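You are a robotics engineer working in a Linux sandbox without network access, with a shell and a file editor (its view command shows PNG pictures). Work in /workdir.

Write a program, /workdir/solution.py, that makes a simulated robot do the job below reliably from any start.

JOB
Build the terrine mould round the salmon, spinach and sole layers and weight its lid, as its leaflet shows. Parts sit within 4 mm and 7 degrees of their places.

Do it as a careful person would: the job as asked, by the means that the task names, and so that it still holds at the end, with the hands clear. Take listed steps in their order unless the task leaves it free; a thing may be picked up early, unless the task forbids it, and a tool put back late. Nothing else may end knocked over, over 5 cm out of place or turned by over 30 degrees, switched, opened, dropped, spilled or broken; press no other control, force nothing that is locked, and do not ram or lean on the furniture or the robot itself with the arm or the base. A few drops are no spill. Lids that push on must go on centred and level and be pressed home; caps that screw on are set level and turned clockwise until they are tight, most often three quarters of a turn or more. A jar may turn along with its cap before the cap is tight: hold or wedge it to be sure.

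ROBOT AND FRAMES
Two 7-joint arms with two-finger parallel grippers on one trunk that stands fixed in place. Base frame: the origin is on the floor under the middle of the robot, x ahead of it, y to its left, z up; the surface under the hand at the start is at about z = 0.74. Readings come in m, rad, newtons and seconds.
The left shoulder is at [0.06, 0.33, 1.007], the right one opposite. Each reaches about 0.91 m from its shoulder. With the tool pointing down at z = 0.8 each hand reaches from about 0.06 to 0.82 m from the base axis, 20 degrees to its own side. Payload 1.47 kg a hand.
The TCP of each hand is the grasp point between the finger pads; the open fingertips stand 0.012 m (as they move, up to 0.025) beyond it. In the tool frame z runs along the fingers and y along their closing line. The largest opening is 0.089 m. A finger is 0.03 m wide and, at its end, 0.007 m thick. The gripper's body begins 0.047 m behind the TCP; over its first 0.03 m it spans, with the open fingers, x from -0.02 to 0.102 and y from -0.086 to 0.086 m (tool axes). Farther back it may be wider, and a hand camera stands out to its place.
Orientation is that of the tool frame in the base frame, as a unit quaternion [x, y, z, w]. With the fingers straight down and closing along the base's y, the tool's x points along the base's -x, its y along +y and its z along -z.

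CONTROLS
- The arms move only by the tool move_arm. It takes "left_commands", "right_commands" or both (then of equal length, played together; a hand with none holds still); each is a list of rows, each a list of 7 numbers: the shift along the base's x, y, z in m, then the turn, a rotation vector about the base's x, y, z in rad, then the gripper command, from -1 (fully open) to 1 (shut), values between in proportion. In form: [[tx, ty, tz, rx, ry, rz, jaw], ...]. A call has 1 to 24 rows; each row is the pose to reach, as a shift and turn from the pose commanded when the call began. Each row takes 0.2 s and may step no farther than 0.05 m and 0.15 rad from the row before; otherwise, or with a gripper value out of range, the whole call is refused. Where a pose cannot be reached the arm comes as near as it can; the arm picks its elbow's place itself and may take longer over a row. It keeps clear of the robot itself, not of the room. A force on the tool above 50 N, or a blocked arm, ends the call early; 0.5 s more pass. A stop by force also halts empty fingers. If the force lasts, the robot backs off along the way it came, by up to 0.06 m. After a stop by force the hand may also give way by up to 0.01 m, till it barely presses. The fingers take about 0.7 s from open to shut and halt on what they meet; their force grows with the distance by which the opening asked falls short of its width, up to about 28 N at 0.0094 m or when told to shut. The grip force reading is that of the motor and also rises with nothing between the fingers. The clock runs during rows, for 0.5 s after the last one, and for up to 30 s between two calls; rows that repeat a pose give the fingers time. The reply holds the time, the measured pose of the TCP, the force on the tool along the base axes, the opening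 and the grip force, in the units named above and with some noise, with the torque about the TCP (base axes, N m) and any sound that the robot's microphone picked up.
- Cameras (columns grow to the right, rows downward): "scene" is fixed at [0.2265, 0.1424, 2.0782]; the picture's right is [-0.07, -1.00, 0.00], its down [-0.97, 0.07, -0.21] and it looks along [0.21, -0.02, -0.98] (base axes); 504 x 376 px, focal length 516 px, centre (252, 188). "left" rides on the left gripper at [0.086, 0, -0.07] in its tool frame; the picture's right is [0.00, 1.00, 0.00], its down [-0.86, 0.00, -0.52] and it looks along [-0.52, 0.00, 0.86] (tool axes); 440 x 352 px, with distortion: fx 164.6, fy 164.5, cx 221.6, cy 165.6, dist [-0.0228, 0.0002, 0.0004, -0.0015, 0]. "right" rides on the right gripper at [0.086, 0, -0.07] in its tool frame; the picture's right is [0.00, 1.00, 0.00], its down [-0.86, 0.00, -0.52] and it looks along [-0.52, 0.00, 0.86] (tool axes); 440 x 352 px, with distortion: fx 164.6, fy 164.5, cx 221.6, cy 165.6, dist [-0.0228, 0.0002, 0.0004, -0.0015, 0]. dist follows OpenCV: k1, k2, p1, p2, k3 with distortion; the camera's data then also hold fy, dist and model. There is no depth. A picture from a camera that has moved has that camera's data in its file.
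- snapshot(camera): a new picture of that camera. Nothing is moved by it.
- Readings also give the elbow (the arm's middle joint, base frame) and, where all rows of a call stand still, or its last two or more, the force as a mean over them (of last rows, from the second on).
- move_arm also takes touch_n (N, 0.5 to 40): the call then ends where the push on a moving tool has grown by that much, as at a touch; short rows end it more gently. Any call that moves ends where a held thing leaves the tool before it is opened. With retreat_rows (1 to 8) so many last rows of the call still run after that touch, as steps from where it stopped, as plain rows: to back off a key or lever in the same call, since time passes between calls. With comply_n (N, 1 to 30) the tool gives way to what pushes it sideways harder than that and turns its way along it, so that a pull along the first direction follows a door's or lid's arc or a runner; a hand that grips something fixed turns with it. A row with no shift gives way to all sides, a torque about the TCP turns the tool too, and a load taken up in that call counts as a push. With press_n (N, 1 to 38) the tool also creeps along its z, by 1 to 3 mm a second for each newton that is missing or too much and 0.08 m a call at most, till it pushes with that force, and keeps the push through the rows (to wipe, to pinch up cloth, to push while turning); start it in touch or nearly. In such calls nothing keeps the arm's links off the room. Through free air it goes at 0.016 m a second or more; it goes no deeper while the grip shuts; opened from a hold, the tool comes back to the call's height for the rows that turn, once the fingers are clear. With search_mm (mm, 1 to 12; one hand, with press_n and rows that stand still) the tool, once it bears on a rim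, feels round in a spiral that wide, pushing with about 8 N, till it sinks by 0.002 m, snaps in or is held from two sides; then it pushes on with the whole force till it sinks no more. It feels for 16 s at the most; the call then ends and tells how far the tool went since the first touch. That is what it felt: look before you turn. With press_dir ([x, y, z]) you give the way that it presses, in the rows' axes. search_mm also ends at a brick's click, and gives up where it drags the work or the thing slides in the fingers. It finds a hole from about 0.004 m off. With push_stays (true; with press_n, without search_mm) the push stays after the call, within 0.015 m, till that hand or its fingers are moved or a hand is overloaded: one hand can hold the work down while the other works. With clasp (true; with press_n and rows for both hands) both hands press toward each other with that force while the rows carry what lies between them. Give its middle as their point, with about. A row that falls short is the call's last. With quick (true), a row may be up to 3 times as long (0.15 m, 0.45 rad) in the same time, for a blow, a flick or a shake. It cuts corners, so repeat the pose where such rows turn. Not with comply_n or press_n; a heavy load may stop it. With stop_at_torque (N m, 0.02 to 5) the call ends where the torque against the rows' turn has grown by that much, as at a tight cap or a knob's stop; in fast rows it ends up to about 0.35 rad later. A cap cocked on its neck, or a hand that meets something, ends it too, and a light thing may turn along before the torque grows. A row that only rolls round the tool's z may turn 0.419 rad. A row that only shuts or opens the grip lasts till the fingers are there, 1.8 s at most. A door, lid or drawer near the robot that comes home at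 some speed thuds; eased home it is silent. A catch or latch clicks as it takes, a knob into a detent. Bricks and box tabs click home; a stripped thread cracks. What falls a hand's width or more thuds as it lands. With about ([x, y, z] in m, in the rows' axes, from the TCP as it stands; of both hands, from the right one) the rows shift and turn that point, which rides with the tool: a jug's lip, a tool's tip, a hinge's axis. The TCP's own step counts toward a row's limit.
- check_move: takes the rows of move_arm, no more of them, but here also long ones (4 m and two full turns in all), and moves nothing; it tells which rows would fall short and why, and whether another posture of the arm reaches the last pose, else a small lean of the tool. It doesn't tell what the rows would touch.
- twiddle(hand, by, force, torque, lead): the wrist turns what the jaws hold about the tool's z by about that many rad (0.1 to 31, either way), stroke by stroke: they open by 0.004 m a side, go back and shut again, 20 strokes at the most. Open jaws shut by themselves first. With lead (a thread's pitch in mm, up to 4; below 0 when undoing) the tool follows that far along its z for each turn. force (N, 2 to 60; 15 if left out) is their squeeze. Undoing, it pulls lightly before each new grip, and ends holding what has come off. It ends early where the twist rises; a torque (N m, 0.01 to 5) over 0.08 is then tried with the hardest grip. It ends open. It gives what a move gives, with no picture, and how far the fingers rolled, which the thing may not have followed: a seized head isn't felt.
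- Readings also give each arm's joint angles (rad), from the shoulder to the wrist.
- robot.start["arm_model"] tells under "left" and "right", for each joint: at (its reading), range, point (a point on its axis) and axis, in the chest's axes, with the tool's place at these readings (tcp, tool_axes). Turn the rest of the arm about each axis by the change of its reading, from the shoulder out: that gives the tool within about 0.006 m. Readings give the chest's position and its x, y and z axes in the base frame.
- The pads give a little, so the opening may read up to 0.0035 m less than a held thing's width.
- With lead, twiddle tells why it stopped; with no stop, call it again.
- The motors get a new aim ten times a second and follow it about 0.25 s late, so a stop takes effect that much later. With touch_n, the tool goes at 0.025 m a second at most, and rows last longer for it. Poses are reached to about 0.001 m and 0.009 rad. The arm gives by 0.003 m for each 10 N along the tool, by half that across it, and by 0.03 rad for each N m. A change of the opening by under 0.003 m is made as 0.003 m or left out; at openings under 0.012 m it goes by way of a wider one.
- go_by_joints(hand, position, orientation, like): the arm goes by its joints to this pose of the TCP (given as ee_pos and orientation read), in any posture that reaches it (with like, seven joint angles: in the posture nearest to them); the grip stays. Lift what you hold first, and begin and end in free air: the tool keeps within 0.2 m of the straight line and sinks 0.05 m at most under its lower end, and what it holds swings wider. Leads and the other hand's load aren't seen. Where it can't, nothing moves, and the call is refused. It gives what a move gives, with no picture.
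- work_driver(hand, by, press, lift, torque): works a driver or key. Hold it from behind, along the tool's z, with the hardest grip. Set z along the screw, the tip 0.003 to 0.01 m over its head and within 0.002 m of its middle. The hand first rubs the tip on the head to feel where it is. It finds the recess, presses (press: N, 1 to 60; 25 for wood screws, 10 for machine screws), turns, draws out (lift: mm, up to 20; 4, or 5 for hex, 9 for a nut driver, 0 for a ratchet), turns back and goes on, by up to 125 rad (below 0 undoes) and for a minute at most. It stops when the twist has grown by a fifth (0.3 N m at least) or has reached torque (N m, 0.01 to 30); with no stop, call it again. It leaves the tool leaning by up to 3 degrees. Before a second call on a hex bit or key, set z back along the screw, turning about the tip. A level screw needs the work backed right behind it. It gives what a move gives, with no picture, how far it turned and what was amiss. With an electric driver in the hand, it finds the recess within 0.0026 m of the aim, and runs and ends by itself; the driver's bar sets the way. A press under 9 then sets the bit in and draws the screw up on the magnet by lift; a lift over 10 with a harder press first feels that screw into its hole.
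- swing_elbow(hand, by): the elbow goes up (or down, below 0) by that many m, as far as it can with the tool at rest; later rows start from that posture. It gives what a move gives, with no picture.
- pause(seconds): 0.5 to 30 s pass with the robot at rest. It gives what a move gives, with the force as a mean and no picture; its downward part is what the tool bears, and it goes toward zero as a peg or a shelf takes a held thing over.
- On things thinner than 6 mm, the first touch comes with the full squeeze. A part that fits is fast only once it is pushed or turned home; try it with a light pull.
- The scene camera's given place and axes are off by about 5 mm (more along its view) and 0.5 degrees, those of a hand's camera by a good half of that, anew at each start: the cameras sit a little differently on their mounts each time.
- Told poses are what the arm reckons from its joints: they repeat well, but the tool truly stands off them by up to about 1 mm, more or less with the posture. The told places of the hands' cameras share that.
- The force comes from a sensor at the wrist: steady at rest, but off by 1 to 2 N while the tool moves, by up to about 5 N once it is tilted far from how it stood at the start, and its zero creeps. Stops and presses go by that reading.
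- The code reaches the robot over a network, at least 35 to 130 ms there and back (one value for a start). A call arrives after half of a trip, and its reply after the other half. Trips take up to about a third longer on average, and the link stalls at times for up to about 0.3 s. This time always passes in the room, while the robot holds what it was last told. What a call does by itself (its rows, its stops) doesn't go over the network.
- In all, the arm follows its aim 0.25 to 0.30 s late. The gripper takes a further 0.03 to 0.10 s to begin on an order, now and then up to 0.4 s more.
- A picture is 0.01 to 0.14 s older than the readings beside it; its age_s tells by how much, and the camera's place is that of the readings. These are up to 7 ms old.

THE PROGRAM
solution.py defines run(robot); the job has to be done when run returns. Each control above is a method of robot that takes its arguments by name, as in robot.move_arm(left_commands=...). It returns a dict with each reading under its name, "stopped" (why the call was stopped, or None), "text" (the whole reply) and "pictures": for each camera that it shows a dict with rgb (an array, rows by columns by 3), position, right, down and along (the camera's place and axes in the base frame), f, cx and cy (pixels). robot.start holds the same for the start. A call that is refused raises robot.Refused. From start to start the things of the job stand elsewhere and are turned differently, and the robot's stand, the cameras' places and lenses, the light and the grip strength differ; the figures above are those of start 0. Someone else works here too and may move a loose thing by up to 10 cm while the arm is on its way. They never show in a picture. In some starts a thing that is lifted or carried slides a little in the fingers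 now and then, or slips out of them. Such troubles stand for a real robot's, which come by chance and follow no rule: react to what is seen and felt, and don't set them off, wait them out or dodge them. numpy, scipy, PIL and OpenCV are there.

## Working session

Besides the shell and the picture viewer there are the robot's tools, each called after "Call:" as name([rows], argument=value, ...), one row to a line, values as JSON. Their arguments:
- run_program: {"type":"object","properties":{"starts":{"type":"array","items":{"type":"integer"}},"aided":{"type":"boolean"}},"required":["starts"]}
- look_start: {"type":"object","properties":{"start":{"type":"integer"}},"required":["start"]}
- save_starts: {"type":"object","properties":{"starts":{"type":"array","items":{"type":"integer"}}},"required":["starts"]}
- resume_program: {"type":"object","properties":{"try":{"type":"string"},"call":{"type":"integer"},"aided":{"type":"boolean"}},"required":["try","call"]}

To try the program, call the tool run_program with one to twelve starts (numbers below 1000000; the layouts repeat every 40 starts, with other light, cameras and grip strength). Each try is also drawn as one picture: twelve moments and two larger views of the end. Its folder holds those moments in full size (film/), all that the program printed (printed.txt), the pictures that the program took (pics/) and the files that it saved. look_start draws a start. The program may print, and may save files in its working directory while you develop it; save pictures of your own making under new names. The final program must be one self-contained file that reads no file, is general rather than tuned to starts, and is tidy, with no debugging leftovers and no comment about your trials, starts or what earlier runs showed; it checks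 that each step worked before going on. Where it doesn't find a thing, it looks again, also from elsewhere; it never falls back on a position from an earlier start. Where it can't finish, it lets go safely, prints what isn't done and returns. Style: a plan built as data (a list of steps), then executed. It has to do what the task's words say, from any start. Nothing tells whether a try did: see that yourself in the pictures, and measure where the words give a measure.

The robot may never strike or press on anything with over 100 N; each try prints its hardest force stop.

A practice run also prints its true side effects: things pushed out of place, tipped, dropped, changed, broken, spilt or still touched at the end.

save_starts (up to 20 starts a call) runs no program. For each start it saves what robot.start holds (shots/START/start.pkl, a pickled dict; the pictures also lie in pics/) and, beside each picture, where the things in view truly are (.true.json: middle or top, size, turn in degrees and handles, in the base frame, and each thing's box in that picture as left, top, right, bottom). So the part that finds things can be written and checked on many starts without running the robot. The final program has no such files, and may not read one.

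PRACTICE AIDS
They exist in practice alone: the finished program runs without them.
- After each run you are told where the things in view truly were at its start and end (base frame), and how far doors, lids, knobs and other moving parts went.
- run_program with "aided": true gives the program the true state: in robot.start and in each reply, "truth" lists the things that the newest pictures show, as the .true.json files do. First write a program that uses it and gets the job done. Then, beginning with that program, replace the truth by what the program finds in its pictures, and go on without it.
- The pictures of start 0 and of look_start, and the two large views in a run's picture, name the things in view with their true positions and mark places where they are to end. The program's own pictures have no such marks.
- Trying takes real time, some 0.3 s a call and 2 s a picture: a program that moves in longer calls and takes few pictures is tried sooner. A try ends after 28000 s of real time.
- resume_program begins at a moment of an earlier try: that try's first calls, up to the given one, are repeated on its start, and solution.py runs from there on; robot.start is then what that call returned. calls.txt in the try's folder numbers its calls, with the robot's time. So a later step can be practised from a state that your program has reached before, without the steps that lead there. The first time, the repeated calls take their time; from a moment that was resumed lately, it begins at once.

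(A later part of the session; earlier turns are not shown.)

```bash
cd /workdir && cat src/a_geometry.py src/b_parts.py
```

```text
"""Builds the terrine mould as its leaflet shows. Lengths are in mm, angles in rad."""
import contextlib
import heapq
import itertools
import math
from dataclasses import dataclass, replace

import cv2
import numpy as np
from scipy.spatial.transform import Rotation

TABLE = 740.0   # height of the counter
HIGH = 945.0    # an empty hand travels at this height
WIDEST = 88.8   # opening of the fingers
SQUARE = math.pi / 2
DOWN = np.diag([-1.0, 1.0, -1.0, 1.0])


# ---------------------------------------------------------------- frames and shapes

def frame(shift=(0, 0, 0), turn=(0, 0, 0)):
    result = np.eye(4)
    result[:3, :3] = Rotation.from_rotvec(turn).as_matrix()
    result[:3, 3] = shift
    return result


def level(x=0.0, y=0.0, z=0.0, yaw=0.0):
    return frame((x, y, z), (0, 0, yaw))


def inverse(pose):
    return np.linalg.inv(pose)


def apply(pose, points):
    return points @ pose[:3, :3].T + pose[:3, 3]


def turn_of(matrix):
    return Rotation.from_matrix(matrix[:3, :3]).as_rotvec()


def heading(pose):
    return math.atan2(pose[1, 0], pose[0, 0])


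def raised(pose, height):
    return level(z=height) @ pose


def between(start, end, share):
    step = inverse(start) @ end
    return start @ frame(step[:3, 3] * share, turn_of(step) * share)


def wrapped(angle, period=2 * math.pi):
    return (angle + period / 2) % period - period / 2


def unit(vectors):
    return vectors / (np.linalg.norm(vectors, axis=-1, keepdims=True) + 1e-9)


def dot(a, b):
    return (a * b).sum(-1)


class Shape:
    """Convex solids (face normals, face offsets, corners) and points along their edges.

    An edge point is a place, the piece of edge it stands for, the normals of its two faces and its rounding.
    """

    def __init__(self, solids=(), places=np.zeros((0, 3)), ways=np.zeros((0, 3, 3)), roundings=np.zeros(0)):
        self.solids, self.places, self.ways, self.roundings = list(solids), places, ways, roundings

    def __add__(self, other):
        return Shape(self.solids + other.solids, np.concatenate([self.places, other.places]),
                     np.concatenate([self.ways, other.ways]), np.concatenate([self.roundings, other.roundings]))

    def at(self, pose):
        turn, shift = pose[:3, :3], pose[:3, 3]
        solids = [(normals @ turn.T, offsets + normals @ turn.T @ shift, apply(pose, corners))
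                  for normals, offsets, corners in self.solids]
        return Shape(solids, apply(pose, self.places), self.ways @ turn.T, self.roundings)

    @property
    def middle(self):
        return (self.places.min(0) + self.places.max(0)) / 2

    def distance(self, points):
        result = np.full(len(points), 1e3)
        for normals, offsets, _ in self.solids:
            result = np.minimum(result, (points @ normals.T - offsets).max(1))
        return result

    def hides(self, points, eye, margin):
        hidden = np.zeros(len(points), bool)
        for normals, offsets, _ in self.solids:
            room = offsets + margin - points @ normals.T
            rate = (eye - points) @ normals.T + 1e-9
            enter = np.where(rate < 0, room / rate, 0).max(1)
            leave = np.where(rate > 0, room / rate, 1).min(1)
            hidden |= np.maximum(enter, 0) < leave
        return hidden

    def outline(self, eye, soft=False):
        """The edge points that face the eye: where they appear, and their pieces of edge. Soft adds rounded creases."""
        along, one, two = self.ways.transpose(1, 0, 2)
        facing_one, facing_two = dot(eye - self.places, one), dot(eye - self.places, two)
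        contour = facing_one * facing_two < 0
        crease = (facing_one > 0) & (facing_two > 0) & (dot(one, two) < 0.5) & (soft | (self.roundings < 1.5))
        keep = (contour | crease) & ~self.hides(self.places, eye, -0.05)
        bulge = unit(one * np.where(contour, abs(facing_two), 1)[:, None]
                     + two * np.where(contour, abs(facing_one), 1)[:, None])
        places = self.places + self.roundings[:, None] * (bulge - one - two)
        return places[keep], along[keep]


def prism(ring, foot, top, rounding):
    """An upright solid over a ring of corners given anticlockwise."""
    up = np.array([0.0, 0.0, 1.0])
    low, high = (np.c_[ring, np.full(len(ring), z)] for z in (foot, top))
    sides = unit(np.cross(np.roll(low, -1, 0) - low, up))
    places, ways, roundings = [], [], []
    for k in range(len(ring)):
        for start, end, one, two in ((low[k - 1], low[k], sides[k - 1], -up), (high[k - 1], high[k], sides[k - 1], up),
                                     (low[k], high[k], sides[k - 1], sides[k])):
            length = np.linalg.norm(end - start)
            count = max(round(length / 4), round(1.4 * math.sqrt(length))) if one @ sides[k] < 0.5 else round(length / 4 + 0.5)
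            places += [start + (end - start) * (i + 0.5) / count for i in range(count)]
            ways += [[(end - start) / max(count, 1), one, two]] * count
            roundings += [rounding if one @ two < 0.5 else 0.0] * count
    solid = np.vstack([sides, up, -up]), np.r_[dot(sides, low), top, -foot], np.vstack([low, high])
    return Shape([solid], np.array(places), np.array(ways), np.array(roundings))


def box(x, y, half_x, half_y, foot, top, rounding=0.4):
    return prism(np.array([(1, 1), (-1, 1), (-1, -1), (1, -1)]) * (half_x, half_y) + (x, y), foot, top, rounding)


def cylinder(x, y, radius, foot, top, sides=24):
    angles = np.arange(sides) * 2 * math.pi / sides
    ring = np.c_[np.cos(angles), np.sin(angles)] * radius / math.cos(math.pi / sides)
    return prism(ring + (x, y), foot, top, 0.4)


def union(shapes):
    return sum(shapes, Shape())


def pair(shape):
    return shape + shape.at(level(yaw=math.pi))


def fingertip(opening):
    """How far the fingertips stand beyond the TCP."""
    return math.sqrt(55 ** 2 - (opening / 2 - 8.93) ** 2) - 30.04


def fingers(opening):
    """The fingers in the tool frame."""
    half, tip = opening / 2, fingertip(opening)
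    return pair(box(0, half + 3.5, 15, 3.5, tip - 18, tip) + box(0, half + 6, 15, 6, tip - 42, tip - 18)
                + box(0, half + 13, 15, 9, tip - 56, tip - 40) + box(0, half + 21, 12, 13, -47, min(tip - 56, -46)))


CAMERA_MOUNT = frame((86.2, 0, -70), (0, -0.5435, 0)) @ level(yaw=SQUARE)
HAND_BODY = box(41, 0, 61, 86, -110, -47) + box(0, 0, 45, 55, -260, -77)


# ---------------------------------------------------------------- the parts and the plan

@dataclass(frozen=True, eq=False)
class Hold:
    """A way to take a part between the pads."""
    face: np.ndarray      # on the part: top and middle of the gripped faces, z up, y along the closing line
    width: float
    depth: float          # how far the fingertips reach down from there
    room: float = 20.0    # how much wider the fingers are as they come
    squeeze: float = 0.0  # the opening asked
    cost: float = 0.0
    short: float = 0.0    # how far over its seat the part has to be let go
    feel: bool = False    # whether the fingertips go on down to what the part lies on
    lean: float = 0.0     # how far the fingers come in askew, and so tip the part as they shut


@dataclass(frozen=True, eq=False)
class Kind:
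    name: str
    shape: Shape          # the origin is the middle of its foot
    colour: tuple         # log of red/green, blue/green and brightness against the counter; then their spreads
    holds: tuple = ()
    foot: float = TABLE   # height of what it stands on at first
    turns: int = 2        # in how many turns about its z it looks the same
    sketch: Shape = None  # the edges to search for, where they differ from the shape's
    held: Shape = None    # its shape in the fingers, where that differs
    falls: tuple = ()     # the turns about its x in which it may lie, other than upright
    rescues: tuple = ()   # holds by which one hand takes it from there and offers it to the other


def sideways(x, y, z, yaw=0.0):
    """The faces for holds from either side of a part."""
    return [frame((x, y * side, z), (-side * SQUARE, 0, 0)) @ level(yaw=yaw) for side in (1, -1)]


def layer(name, colour):
    holds = tuple(Hold(level(z=17), 48, depth, 13, 44.5, cost) for depth, cost in ((14.5, 0), (10.5, 2)))
    return Kind(name, box(0, 0, 68, 24, 0, 17, rounding=2.2), colour, holds, TABLE + 4,
                held=box(0, 0, 68, 23.3, 0, 17, rounding=2.2))


CREAM, STEEL = (0, -0.03, 0.2, 0.06, 0.07, 0.25), (0, 0, 0.2, 0.08, 0.1, 0.6)
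ANY_COLOUR = (0, 0, 0, 1, 1, 2)
SALMON = layer("salmon layer", (0.36, -0.29, -0.15, 0.15, 0.13, 0.3))
SPINACH = layer("spinach layer", (-0.22, -0.37, -0.78, 0.12, 0.15, 0.35))
SOLE = layer("sole layer", CREAM)
BASE = Kind("base", box(0, 0, 105, 50, 0, 8) + box(0, 0, 68, 26.4, 8, 18) + pair(box(0, 36.5, 62, 4.5, 8, 18))
            + pair(box(96, 0, 4, 41, 8, 18)), CREAM)
LONG_WALL = Kind("long wall", box(0, 0, 91, 2, 0, 74) + pair(union(box(x, y, 1.5, 2, 0, 74) for x in (70.2, 78.8) for y in (-4, 4))),
                 STEEL, tuple(Hold(level(x, z=74), 4, depth, cost=abs(x) / 8 + cost, short=depth - 11)
                              for x in (0, -25, 25, -45, 45) for depth, cost in ((17, 0), (11, 20))),
                 TABLE + 8, sketch=box(0, 0, 91, 2, 0, 74), falls=(SQUARE / 2, SQUARE),
                 rescues=tuple(Hold(face, 74, depth, 14, cost=cost, feel=depth < 7) for x in (-45, -25, 0, 25, 45)
                               for face in sideways(x, 2, 37) for depth, cost in ((12, 0), (6, 2))))
END_WALL = Kind("end wall", box(0, 0, 26, 2, 0, 74), STEEL,
                (Hold(level(z=74), 4, 23, short=12), Hold(level(z=74), 4, 11, cost=20)), TABLE + 8, falls=(SQUARE / 2, SQUARE),
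                rescues=tuple(Hold(face, 52, depth, 10, cost=abs(z - 32) / 10 + cost, feel=depth < 8) for z in (8, 20, 32, 46, 60)
                              for face in sideways(0, 2, z, SQUARE) for depth, cost in ((12, 0), (7, 2), (3.6, 4))))
CLAMP = Kind("clamp", box(0, 0, 39, 6, 22.5, 34, rounding=1.2) + pair(box(35.5, 0, 3.5, 2, 0, 22.5)),
             (-0.27, 0.38, -0.45, 0.14, 0.17, 0.35),
             tuple(Hold(level(z=34), 12, depth, cost=cost + 60 * abs(lean), lean=lean)
                   for depth, cost in ((21, 0), (14, 3)) for lean in (0, -0.08, 0.08, -0.16, 0.16)),
             falls=(SQUARE, math.pi), rescues=(*(Hold(face, 78, 10, 10.8) for face in sideways(0, 6, 24, SQUARE)),
                                               Hold(frame(turn=(math.pi, 0, 0)) @ level(yaw=SQUARE), 78, 19, 10.8)))
LID = Kind("lid", box(0, 0, 66.5, 25, 0, 10) + box(0, 0, 4, 15, 10, 38) + pair(cylinder(37.5, 0, 4, 10, 30, 12)), CREAM,
           (Hold(level(z=38, yaw=SQUARE), 8, 24),))
WEIGHT = Kind("weight", cylinder(0, 0, 19, 0, 30), (0, 0.03, -1.1, 0.08, 0.08, 0.4),
              tuple(Hold(level(z=30, yaw=k * math.pi / 8), 38, depth, 16, cost=cost)
                    for k in range(8) for depth, cost in ((23, 0), (16, 3))),
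              turns=16, falls=(SQUARE,), rescues=tuple(Hold(face, 30, 27) for face in sideways(0, 19, 15)))
RACK_SLOTS = ((LONG_WALL, level(0, 24, 8)), (LONG_WALL, level(0, 72, 8)), (END_WALL, level(45, -24, 8)), (END_WALL, level(-45, -24, 8)))
RACK = Kind("rack", box(0, 0, 100, 95, 0, 8) + union(box(x, y, 12, 9.5, 8, 20) for x in (-45, 45) for y in (-24, 24, 72))
            + union(box(x, -72, 42, 9.5, 8, 20) for x in (-53, 53)), (0.18, -0.27, -0.5, 0.07, 0.09, 0.3), turns=1,
            sketch=box(0, 0, 100, 95, 0, 8) + union((kind.sketch or kind.shape).at(slot) for kind, slot in RACK_SLOTS))
TRAY = Kind("tray", box(0, 0, 90, 125, 0, 4) + pair(box(88, 0, 2, 125, 4, 9) + box(0, 123, 86, 2, 4, 9)),
            (-0.15, 0.25, -0.9, 0.15, 0.2, 0.4), sketch=box(0, 0, 90, 125, 0, 9))


@dataclass(frozen=True, eq=False)
class Step:
    kind: Kind
    places: tuple                  # on the base
    entries: tuple = ()            # heights over its place at which the part meets a narrow opening
    guides: Kind = None            # the parts that form that opening
    tolerance: tuple = (2.5, 2.5, 2.0, 0.05)   # along its x, y and z, and its turn
    sidle: tuple = (level(),)      # offsets from its place: the first for the way down, the others before the last entry


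LAYERS = (SALMON, SPINACH, SOLE)
# A long wall comes down clear of the layers; then its rib hooks round their ends and draws them into line.
HOOK = (level(3, 2.5), level(3, 0.2, yaw=-0.031), level(-0.5, 0.2, yaw=-0.031))
PLAN = [
    Step(SALMON, (level(z=18),), tolerance=(1.5, 1.2, 2.5, 0.02)),
    Step(SPINACH, (level(z=35),), tolerance=(1.5, 1.2, 2.5, 0.02)),
    Step(SOLE, (level(z=52),), tolerance=(1.5, 1.2, 2.5, 0.02)),
    Step(LONG_WALL, (level(0, 29.1, 8), level(0, -29.1, 8, math.pi)), entries=(61, 10), tolerance=(2, 2, 2, 0.028), sidle=HOOK),
    Step(END_WALL, (level(74.5, 0, 8, SQUARE), level(-74.5, 0, 8, SQUARE)), entries=(74,), guides=LONG_WALL),
    Step(CLAMP, (level(74.5, 0, 60, SQUARE), level(-74.5, 0, 60, SQUARE)), entries=(22,), guides=LONG_WALL),
    Step(LID, (level(z=69),), entries=(25, 13), guides=LONG_WALL),
    Step(WEIGHT, (level(37.5, 0, 79), level(-37.5, 0, 79)), entries=(20,), guides=LID),
]
```

```bash
cd /workdir && cat src/c_vision.py
```

```text
# ---------------------------------------------------------------- seeing

def camera_pose(picture):
    pose = np.eye(4)
    axes = np.array([picture["right"], picture["down"], picture["along"]]).T
    pose[:3, :3] = Rotation.from_matrix(axes).as_matrix()
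    pose[:3, 3] = np.array(picture["position"]) * 1000
    return pose


def sample(image, pixels):
    pixels = pixels.astype(np.float32)
    return cv2.remap(image, pixels[..., 0], pixels[..., 1], cv2.INTER_LINEAR)


class View:
    """A picture from a hand's camera."""

    def __init__(self, picture, arm):
        self.lens, self.arm = picture, arm
        self.tool = camera_pose(picture) @ inverse(CAMERA_MOUNT)
        self.image = picture["rgb"].astype(np.float32)
        smooth = cv2.GaussianBlur(self.image, (0, 0), 0.5)
        self.slopes = [cv2.Scharr(smooth, -1, 1 - axis, axis, scale=1 / 32) for axis in (0, 1)]
        self.clear = np.zeros(self.image.shape[:2], np.uint8)
        self.clear[3:284, 3:-3] = 1
        for _, _, corners in fingers(arm.opening).solids:
            hull = cv2.convexHull(self.project(apply(self.tool, corners)).round().astype(np.int32))
            cv2.fillConvexPoly(self.clear, hull, 0)
        self.clear = cv2.erode(self.clear, np.ones((3, 3), np.uint8))

    @property
    def camera(self):
        return self.tool @ self.arm.mount

    def project(self, points):
        x, y, depth = np.moveaxis(apply(inverse(self.camera), points), -1, 0)
        x, y = x / np.maximum(depth, 1e-3), y / np.maximum(depth, 1e-3)
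        k1, k2, p1, p2, k3 = self.lens["dist"]
        square = np.minimum(x * x + y * y, 5.0)
        scale = 1 + square * (k1 + square * (k2 + square * k3))
        u = self.lens["f"] * (x * scale + 2 * p1 * x * y + p2 * (square + 2 * x * x)) + self.lens["cx"] - 0.5
        v = self.lens["fy"] * (y * scale + p1 * (square + 2 * y * y) + 2 * p2 * x * y) + self.lens["cy"] - 0.5
        return np.where((square < 5.0)[..., None], np.stack([u, v], -1), -100.0)

    def shows(self, pixels):
        column, row = np.moveaxis(pixels.round().astype(int), -1, 0)
        return self.clear[np.clip(row, 0, self.clear.shape[0] - 1), np.clip(column, 0, self.clear.shape[1] - 1)] > 0

    def likeness(self, colour):
        """Per pixel, how near it comes to a colour that is given against that of the counter."""
        logs = np.log(self.image + 12)
        tints = np.dstack([logs[..., 0] - logs[..., 1], logs[..., 2] - logs[..., 1], logs.mean(2)])
        seen = tints[self.clear > 0]
        counter = np.median(seen[seen[:, 2] > np.median(seen[:, 2])], axis=0)
        misses = (tints - counter - colour[:3]) / colour[3:]
        return np.exp(-0.5 * dot(misses, misses)).astype(np.float32)

    def profiles(self, shape, others, offsets, soft=False):
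        """For each edge point in sight: its place, its weight, the pixels it crosses per mm, and the contrast across it."""
        eye = self.camera[:3, 3]
        places, pieces = shape.outline(eye, soft)
        pixels = self.project(places)
        tangent = self.project(places + pieces / 2) - self.project(places - pieces / 2)
        length = np.linalg.norm(tangent, axis=1)
        keep = self.shows(pixels) & (length > 0.3) & ~others.hides(places, eye, 0.3)
        places, pixels, tangent, weights = places[keep], pixels[keep], unit(tangent[keep]), np.minimum(length[keep] / 2, 1)
        if not len(places):
            return places, weights, places, np.zeros((0, len(offsets)))
        normal = tangent[:, ::-1] * (-1, 1)
        rates = np.stack([dot(self.project(places + step) - pixels, normal) * 10 for step in np.eye(3) / 10], 1)
        line = pixels[:, None] + normal[:, None] * offsets[:, None]
        dx, dy = (sum(sample(slope, line + k * tangent[:, None]) for k in (-0.8, 0, 0.8)) / 3 for slope in self.slopes)
        across, beside = (np.linalg.norm(dx * way[:, :1, None] + dy * way[:, 1:, None], axis=2) for way in (normal, tangent))
        return places, weights, rates, np.maximum(across - 0.5 * beside, 0) * self.shows(line)


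def leverage(places, rates, pivot):
    """Pixels crossed per shift along, and turn about, the axes of the pivot."""
    return np.hstack([rates @ pivot[:3, :3], np.cross(places - pivot[:3, 3], rates) @ pivot[:3, :3]])


def sweep(lever, weights, contrast, offsets, now, reach):
    """The step, in spreads, that lays most edge points on edges of the picture."""
    telling = weights * np.sqrt(dot(lever @ np.linalg.inv(lever.T @ lever + 30 * np.eye(len(now))), lever))
    worth = contrast / (contrast + 5) * (telling / telling.mean())[:, None]
    rows = np.arange(len(lever))

    def best(steps):
        columns = np.clip(((steps @ lever.T - offsets[0]) / (offsets[1] - offsets[0])).round(), 0, len(offsets) - 1)
        return steps[np.argmax(worth[rows, columns.astype(int)].mean(1) - 0.004 * dot(now + steps, now + steps))]

    step = best(np.random.default_rng(0).normal(size=(2500, lever.shape[1])) * reach * np.linspace(0, 1, 2500)[:, None] ** 0.4)
    for way in list(np.linalg.eigh(lever.T @ lever)[1].T[::-1]) * 2:
        step = best(step + np.sinh(np.linspace(-3, 3, 101))[:, None] * reach / 5 * way)
    return step


def refine(lever, weights, contrast, offsets, now, radius):
    """A robust least-squares step, in spreads, toward the nearest edges; and the share of points that lie on one."""
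    left, middle, right = contrast[:, :-2], contrast[:, 1:-1], contrast[:, 2:]
    peaks = np.where((middle > left) & (middle >= right), middle * np.exp(-2 * (offsets[1:-1] / radius) ** 2), 0)
    rows, columns = np.arange(len(lever)), peaks.argmax(1)
    left, middle, right = left[rows, columns], middle[rows, columns], right[rows, columns]
    miss = offsets[columns + 1] + (offsets[1] - offsets[0]) / 2 * (left - right) / np.minimum(left + right - 2 * middle, -1e-6)
    trust = np.clip((middle - 2) / 8, 0, 1) * (peaks.max(1) > 0.1)
    step = np.zeros(lever.shape[1])
    for _ in range(6):
        pull = weights * trust / (1 + ((miss - lever @ step) / (0.3 * radius)) ** 2) ** 2
        step = np.linalg.solve(lever.T @ (lever * pull[:, None]) + np.eye(len(step)), lever.T @ (pull * miss) - now)
    return step, np.average((trust > 0.1) & (abs(miss - lever @ step) < 0.8), weights=weights)


def fit(shape, pose, views, others, spread, mount_spread=None):
    """Lays the shape's edges on those of the pictures. Returns its pose and the share of edge points seen.

    The spread tells how far the pose may be off along and about level axes through the middle of its foot.
    With mount_spread, the place of the camera on its hand is corrected too.
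    """
    pivot = level(*apply(pose, shape.middle)[:2], apply(pose, shape.places)[:, 2].min(), heading(pose))
    spreads = np.r_[spread, () if mount_spread is None else mount_spread]
    now, found, share = np.zeros(len(spreads)), pose, 0.0
    for reach, radius in ((1.0, 30), (0.4, 12), (0, 3), (0, 2), (0, 2)):
        offsets = np.arange(-radius - 1, radius + 1.1, 0.5)
        parts = []
        for view in views:
            places, weights, rates, contrast = view.profiles(shape.at(found), others, offsets, soft=reach > 0)
            lever = np.hstack([leverage(places, rates, pivot), -leverage(places, rates, view.camera)])
            parts.append((lever[:, :len(spreads)] * spreads, weights, contrast))
        edges = [np.concatenate(values) for values in zip(*parts)]
        if len(edges[0]) < 12:
            return pose, 0.0
        if reach:
            step = sweep(*edges, offsets, now, reach)
        else:
            step, share = refine(*edges, offsets, now, radius)
        now += step
        found = pivot @ frame(*(now * spreads)[:6].reshape(2, 3)) @ inverse(pivot) @ pose
        if mount_spread is not None:
            views[0].arm.mount = views[0].arm.mount @ frame(*(step * spreads)[6:].reshape(2, 3))
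    return found, share


def slide_scores(shape, pose, view, others, drops):
    """How well the picture shows the shape lower than the pose by each of these lengths."""
    scores = []
    for drop in drops:
        _, weights, rates, contrast = view.profiles(shape.at(raised(pose, -drop)), others, np.array([-0.4, 0, 0.4, -1.6, 1.6]))
        peak = np.maximum(contrast[:, :3].max(1) - contrast[:, 3:].mean(1), 0)
        telling = weights * np.minimum(abs(rates[:, 2]), 0.5) ** 2
        scores.append((telling * peak / (peak + 4)).sum() / (telling.sum() + 0.5))
    return np.array(scores)


def plan_maps(views, likenesses, ground):
    """The pictures laid on a level grid: edge direction (cosine and sine of twice its angle) and likeness of colour."""
    total, weights = 0.0, 0.02
    for view, likeness in zip(views, likenesses):
        pixels = view.project(ground)
        flat = cv2.GaussianBlur(np.log(sample(view.image, pixels) + 30), (0, 0), 0.6)
        dx, dy = (cv2.Scharr(flat, -1, axis, 1 - axis, scale=1 / 32) for axis in (0, 1))
        power = dot(dx, dx) + dot(dy, dy) + 0.025 ** 2
        maps = np.dstack([(dot(dx, dx) - dot(dy, dy)) / power, 2 * dot(dx, dy) / power, sample(likeness, pixels)])
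        rays = view.camera[:3, 3] - ground
        weight = cv2.erode(view.shows(pixels).astype(np.uint8), np.ones((3, 3))) * (rays[..., 2] ** 2 / dot(rays, rays)) ** 2
        total, weights = total + maps * weight[..., None], weights + weight[..., None]
    maps = cv2.GaussianBlur((total / weights).astype(np.float32), (0, 0), 0.7)
    maps[..., :2] -= 0.7 * cv2.GaussianBlur(maps, (0, 0), 5)[..., :2]
    return maps.transpose(2, 0, 1).copy()


def search(kind, rest, views, area, taken):
    """Yields (score, pose), best first, where the area (x from, x to, y from, y to) looks like the thing from above."""
    shape = (kind.sketch or kind.shape).at(rest)
    upper = shape.ways[:, 1:, 2].max(1) > 0.1
    tops = Shape(shape.solids, shape.places[upper], shape.ways[upper], shape.roundings[upper])
    places, along = tops.outline(np.array([0, 0, 1e5]))
    places, along = (values[::len(places) // 60 or 1] for values in (places, unit(along)))
    cell, span = 2.0, np.linalg.norm(places[:, :2], axis=1).max()
    border, inset = math.ceil(span / cell), 0.85 if span > 120 else 0.6
    xs, ys = (np.arange(area[k] - border * cell, area[k + 1] + border * cell, cell) for k in (0, 2))
    grid = np.stack(np.meshgrid(xs, ys, indexing="ij"), -1)
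    likenesses = [view.likeness(kind.colour) for view in views]
    heights, crosswise = (places[:, 2] / 4).round(), (abs(along[:, 1]) > 0.7).astype(int)
    maps = {z: plan_maps(views, likenesses, np.dstack([grid, np.full(grid.shape[:2], places[heights == z, 2].mean())]))
            for z in set(heights)}
    spots = grid[border:-border, border:-border]
    best, best_yaw = np.zeros((2, *spots.shape[:2]))

    def shifted(layer, place):
        i, j = (border + round(value / cell) for value in place[:2])
        return layer[i:i + len(spots), j:j + spots.shape[1]]

    for yaw in np.arange(0, 2 * math.pi / (kind.turns if rest[2, 2] > 0.999 else 1), 5 / span):
        edges, colour = np.zeros((2, *best.shape), np.float32), np.zeros(best.shape, np.float32)
        for place, way, z, group in zip(apply(level(yaw=yaw), places), along, heights, crosswise):
            twice = 2 * (math.atan2(way[1], way[0]) + yaw)
            edges[group] -= math.cos(twice) * shifted(maps[z][0], place) + math.sin(twice) * shifted(maps[z][1], place)
            colour += shifted(maps[z][2], place * inset)
        weaker = (edges / np.bincount(crosswise)[:, None, None].astype(np.float32)).min(0)
        score = (edges.sum(0) / len(places) + weaker) / 2 * np.sqrt(colour / len(places))
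        best_yaw[score > best] = yaw
        best = np.maximum(best, score)
    spots, best, best_yaw = spots.reshape(-1, 2), best.ravel(), best_yaw.ravel()
    for z in np.linspace(shape.places[:, 2].min() + 3, shape.places[:, 2].max() - 3, 3):
        best[taken.distance(np.c_[spots, np.full(len(spots), z)]) < 2] = 0
    while best.max() > 0:
        k = best.argmax()
        yield best[k], level(*spots[k], 0, best_yaw[k]) @ rest
        best[np.linalg.norm(spots - spots[k], axis=1) < 25] = 0
```

```bash
cd /workdir && cat src/d_arm.py src/e_grips.py
```

```text
# ---------------------------------------------------------------- the arms

class Trouble(Exception):
    """A step went wrong in a way that another attempt may mend."""


class Defeat(Exception):
    """The job cannot be finished."""


class Arm:
    def __init__(self, robot, name):
        self.robot, self.name, self.side = robot, name, 1 if name == "left" else -1
        self.shoulder = np.array(robot.start["chest position"]) * 1000 + (60, 330 * self.side, 0)
        self.mount = CAMERA_MOUNT
        self.bias = np.zeros(3)   # what the readings lack against the camera's data
        self.asked = WIDEST
        self.read(robot.start)
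        self.aimed = self.pose    # the pose commanded, which the rows of a call count from

    def read(self, reply):
        self.pose = frame(np.array(reply[self.name + "_ee_pos"]) * 1000 + self.bias,
                          Rotation.from_quat(reply[self.name + "_orientation"]).as_rotvec())
        self.opening = reply[self.name + "_grip_width"] * 1000
        self.squeeze = reply[self.name + "_gripper_force"]
        self.force = np.array(reply[self.name + "_contact_force"])  # DEV
        self.reply = reply  # DEV

    def look(self):
        view = View(self.robot.snapshot(camera=self.name)["pictures"][self.name], self)
        LOG('  off', view.tool[:3, 3] - self.aimed[:3, 3], (turn_of(view.tool @ inverse(self.aimed)) * 1e3).round().astype(int))  # DEV
        self.bias = self.bias + (view.tool[:3, 3] - self.pose[:3, 3]) / 2
        self.pose, self.aimed = view.tool, between(self.aimed, view.tool, 0.75)
        return view

    def wrist(self, pose):
        return pose[:3, 3] - 246.8 * pose[:3, 2] - self.shoulder

    def slack(self, pose):
        """How much farther the arm could stretch."""
        wrist, axis = self.wrist(pose), pose[:3, 2]
        return 649 - np.linalg.norm(wrist - 76 * unit(wrist - axis * (wrist @ axis)))

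    def bearing(self, pose):
        x, y, _ = self.wrist(pose)
        return math.atan2(y, x)

    def roll(self, pose):
        """The last joint's angle, counted from the camera facing the shoulder; it cannot pass through zero."""
        return self.side * (math.atan2(-pose[0, 1], pose[1, 1]) - self.bearing(pose)) % (2 * math.pi)

    def within_reach(self, pose):
        while self.slack(pose) < 1.5:
            pose = level(*-unit(self.wrist(pose)[:2])) @ pose
        return pose

    def over(self, x, y, z, roll, lean=0.0):
        """A pose that points down, with the fingers leaning away from the shoulder by so much."""
        bearing = math.atan2(y - self.shoulder[1], x - self.shoulder[0])
        return self.within_reach(level(x, y, z, bearing) @ frame(turn=(0, -lean, 0)) @ level(yaw=self.side * roll) @ DOWN)

    def across(self, pose, height):
        """A pose that has the camera over the middle of a long thing, with its ends to the left and right."""
        poses = [level(*pose[:2, 3], height, heading(pose) + turn) @ DOWN @ level(-75) for turn in (SQUARE, -SQUARE)]
        return self.within_reach(min(poses, key=lambda pose: (not 0.4 < self.roll(pose) < 5.9, -self.slack(pose))))

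    def play(self, poses, touch=None):
        """Goes through the poses. Returns whether a touch ended the move."""
        for first in range(0, len(poses), 20):
            start, goals = self.aimed, poses[first:first + 20]
            rows = [[*(goal[:3, 3] - start[:3, 3]) / 1000, *turn_of(goal @ inverse(start)), 1 - 2 * self.asked / WIDEST] for goal in goals]
            options = {self.name + "_commands": np.array(rows).tolist()} | ({"touch_n": touch} if touch else {})
            reply = self.robot.move_arm(**options)
            self.read(reply)
            LOG('  move', self.name[0], len(rows), goals[-1][:3, 3], 'err', self.pose[:3, 3] - goals[-1][:3, 3], (turn_of(self.pose @ inverse(goals[-1])) * 1e3).round().astype(int), 'F', self.force, 'w %.1f/%.1f' % (self.opening, self.squeeze), 't', reply['clock'], (reply['stopped'] or '')[:90].replace('the force on the tool changed by as much as was asked', 'TOUCH'), *re.findall('(?i)sound.*|heard.*|.*short.*', reply['text']))  # DEV
            touched = "as much as was asked" in (reply["stopped"] or "")
            self.aimed = goals[-1]
            if touched:
                way = goals[-1][:3, 3] - start[:3, 3]
                self.aimed = between(start, goals[-1], (self.pose[:3, 3] - start[:3, 3]) @ way / (way @ way + 1e-6))
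            elif reply["stopped"] or np.linalg.norm((self.pose - self.aimed) * (100, 100, 100, 1)) > 4:
                self.aimed = self.pose
            if reply["stopped"] and not touched:
                raise Trouble(f"the {self.name} arm was stopped: {reply['stopped']}")
            if touched:
                return True
        return False

    def move(self, goal, stride=35.0, touch=None):
        """Goes straight to the goal, turning the way that the last joint allows."""
        start = self.aimed
        swing = self.side * (self.roll(goal) - self.roll(start)) + self.bearing(goal) - self.bearing(start)
        swing = swing if np.linalg.norm(turn_of(goal @ inverse(start))) > 0.3 else 0.0
        lean = turn_of(level(yaw=-swing) @ goal @ inverse(start))
        shift = goal[:3, 3] - start[:3, 3]
        count = math.ceil(max(np.linalg.norm(shift) / stride, (abs(swing) + np.linalg.norm(lean)) / 0.12, 1))
        poses = []
        for share in np.arange(1, count + 1) / count:
            pose = level(yaw=swing * share) @ frame(turn=lean * share) @ start
            pose[:3, 3] = start[:3, 3] + shift * share
            poses.append(self.within_reach(pose))
        return self.play(poses + poses[-1:], touch)

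    def lift(self, height, stride):
        self.move(raised(self.aimed, height), stride)

    def rise(self, height, stride=25.0):
        if self.pose[2, 3] < height - 2:
            self.lift(height - self.pose[2, 3], stride)

    def travel(self, goal):
        """Takes the hand over everything to the goal, and the arm into its usual posture."""
        self.rise(HIGH)
        above = self.within_reach(raised(goal, max(HIGH - goal[2, 3], 0)))
        like = [-self.side * self.bearing(above), 0.2, 0, 1.9, 0, 1.2, self.roll(above) - math.pi]
        try:
            self.read(self.robot.go_by_joints(hand=self.name, position=(above[:3, 3] / 1000).tolist(),
                                              orientation=Rotation.from_matrix(above[:3, :3]).as_quat().tolist(), like=like))
            self.aimed = self.pose
            LOG('  joints', self.name[0], above[:3, 3], 'err', self.pose[:3, 3] - above[:3, 3], 'q', np.array(self.reply[self.name + '_joint angles']), 't', self.reply['clock'], self.reply['stopped'] or '')  # DEV
        except self.robot.Refused as refusal:
            LOG('  REFUSED', refusal)  # DEV
            self.move(above)
        if goal[2, 3] < HIGH:
            self.move(goal)

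    def set_opening(self, opening):
        self.asked = min(opening, WIDEST)
        self.play([self.aimed] * 2)

    def park(self):
        if np.linalg.norm(self.pose[:3, 3] - (360, 460 * self.side, 1000)) > 20:
            self.travel(self.over(360, 460 * self.side, 1000, 0.6))


# ---------------------------------------------------------------- choosing a grip

MEETING = (430, 0, 985)   # where one hand passes a part to the other


@dataclass(eq=False)
class Thing:
    kind: Kind
    pose: np.ndarray
    place: np.ndarray = None   # where it belongs on the base, once it is there
    disturbed: bool = False

    @property
    def shape(self):
        return self.kind.shape.at(self.pose)


@dataclass(eq=False)
class Grip:
    cost: float
    arm: Arm
    hold: Hold
    tool: np.ndarray            # the tool's pose on the part
    flip: np.ndarray = None     # the part's turn on its place
    origin: np.ndarray = None   # the tool's pose for putting the part back, while it holds on

    def taking(self, pose, out=0.0):
        """The tool's pose for taking the part at that pose, or so far out from it."""
        face = self.hold.face
        return pose @ face @ frame(turn=(self.hold.lean, 0, 0)) @ level(z=out) @ inverse(face) @ self.tool

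    def part(self):
        return self.arm.pose @ inverse(self.tool)


def hand(opening):
    """The whole gripper with its camera and the wrist, in the tool frame."""
    return fingers(min(opening, WIDEST)) + HAND_BODY


def tool_on(hold, flipped, tilt):
    """The tool's pose on the part, leaning about the closing line, with the pads' bearing centred on the faces."""
    turn = level(yaw=math.pi * flipped) @ frame(turn=(0, tilt, 0)) @ DOWN
    pad = np.array(list(itertools.product(np.linspace(-15, 15, 31), [0], fingertip(hold.width) - np.arange(30))))
    pad = apply(turn, pad)
    height = -hold.depth - pad[:, 2].min()
    return hold.face @ level(-pad[pad[:, 2] + height < 0, 0].mean(), 0, height) @ turn


def reach_cost(arm, pose, lift):
    slack = min(arm.slack(pose), arm.slack(raised(pose, lift)))
    if slack < 3 or not 0.35 < arm.roll(pose) < 2 * math.pi - 0.35 or pose[2, 2] > -0.55:
        return math.inf
    return max(25 - slack, 0) / 8 + 4 * math.acos(-max(pose[2, 2], -1)) ** 1.5


def corners_of(shape):
    return np.vstack([solid[2] for solid in shape.solids])


def nearness_cost(gripper, obstacle):
    finger_gap, body_gap = (min(part.distance(obstacle.places).min(), obstacle.distance(corners_of(part)).min())
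                            for part in (Shape(gripper.solids[:-2]), Shape(gripper.solids[-2:])))
    return math.inf if finger_gap < 0.8 or body_gap < 3 else max(5 - finger_gap, 0) / 3 + max(15 - body_gap, 0) / 4


def crowding_cost(gripper, pose, things):
    """Grows as the gripper nears the counter, the things on it, or the leaflet that leans behind them."""
    gripper = gripper.at(pose)
    corners = corners_of(gripper)
    if corners[:, 2].min() < TABLE + 0.5:
        return math.inf
    near = [thing.shape for thing in things if np.linalg.norm(thing.pose[:2, 3] - pose[:2, 3]) < 300]
    back = max([pose[0, 3]] + [thing.pose[0, 3] for thing in things if abs(thing.pose[1, 3] - pose[1, 3]) < 150])
    beyond = (corners[:, 0] - 0.7 * (corners[:, 2] - TABLE)).max() - back
    return (nearness_cost(gripper, union(near)) if near else 0) + max(beyond - 20, 0) / 5


def grips(arms, thing, others, seat=None, lift=0.0, giver=None):
    """Yields, best first, the grips that bring the thing down on the seat from that height.

    They take it as it lies, or out of the giver's fingers. Without a seat they are the grips for a giver.
    """
    kind, queue, hands, known = thing.kind, [], {}, {}
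    flips = [level(yaw=2 * math.pi * k / kind.turns) for k in range(kind.turns)]
    for hold, flipped, tilt in itertools.product(kind.rescues if seat is None else kind.holds, (0, 1), np.radians(np.arange(-55, 56, 5))):
        if hold.lean if giver else (thing.pose @ hold.face)[2, 2] < 0.5:
            continue
        tool = tool_on(hold, flipped, tilt)
        for arm in arms:
            cost = hold.cost + (0 if giver else reach_cost(arm, Grip(0, arm, hold, tool).taking(thing.pose), 50))
            for flip in (flips[:1] if seat is None else flips) if cost < math.inf else ():
                more = 20 * abs(tilt) if seat is None else reach_cost(arm, seat @ flip @ tool, lift)
                queue.append((cost + more, len(queue), False, Grip(cost + more, arm, hold, tool, flip)))

    def gripper(opening):
        return hands.get(opening) or hands.setdefault(opening, hand(opening))

    def crowding(opening, pose):
        key = (opening, pose.round(2).tobytes())
        return known[key] if key in known else known.setdefault(key, crowding_cost(gripper(opening), pose, others))

    heapq.heapify(queue)
    while queue and queue[0][0] < math.inf:
        _, number, checked, grip = heapq.heappop(queue)
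        if checked:
            yield grip
            continue
        hold = grip.hold
        coming = gripper(hold.width + hold.room).at(grip.tool)
        if coming.distance(kind.shape.places).min() < 3:
            continue
        grip.cost += (nearness_cost(coming, gripper(giver.hold.width + giver.hold.room).at(giver.tool)) if giver
                      else crowding(hold.width + hold.room, grip.taking(thing.pose)))
        if seat is not None and grip.cost < math.inf:
            grip.cost += crowding(hold.width + 12, raised(seat @ grip.flip, hold.short) @ grip.tool)
        heapq.heappush(queue, (grip.cost, number, True, grip))


def choose_grips(arms, thing, others, seat, lift):
    """The grip that takes the thing to the seat; else a giver's and a taker's; else none."""
    for grip in grips(arms, thing, others, seat, lift):
        return [grip]
    pairs = [[giver, taker] for one, other in itertools.permutations(arms)
             for giver in itertools.islice(grips([one], thing, others), 6)
             for taker in itertools.islice(grips([other], thing, others, seat, lift, giver), 1)]
    return min(pairs, key=effort, default=[])


def effort(chosen):
    return sum(grip.cost + 30 for grip in chosen) if chosen else 1e3


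def meeting(giver, taker):
    """The part's pose in the air, with each hand coming from its own side and from above."""
    one, two = giver.tool[:3, 2], taker.tool[:3, 2]
    axes = [unit(two - one) * giver.arm.side, unit(one + two + 0.2 * taker.tool[:3, 0] * (one @ two < -0.9))]
    turn = frame(turn=Rotation.align_vectors([(0, 1, 0), (0, 0, -1)], axes, weights=(10, 1))[0].as_rotvec())
    return frame(MEETING) @ turn @ frame(-(giver.tool + taker.tool)[:3, 3] / 2)
```

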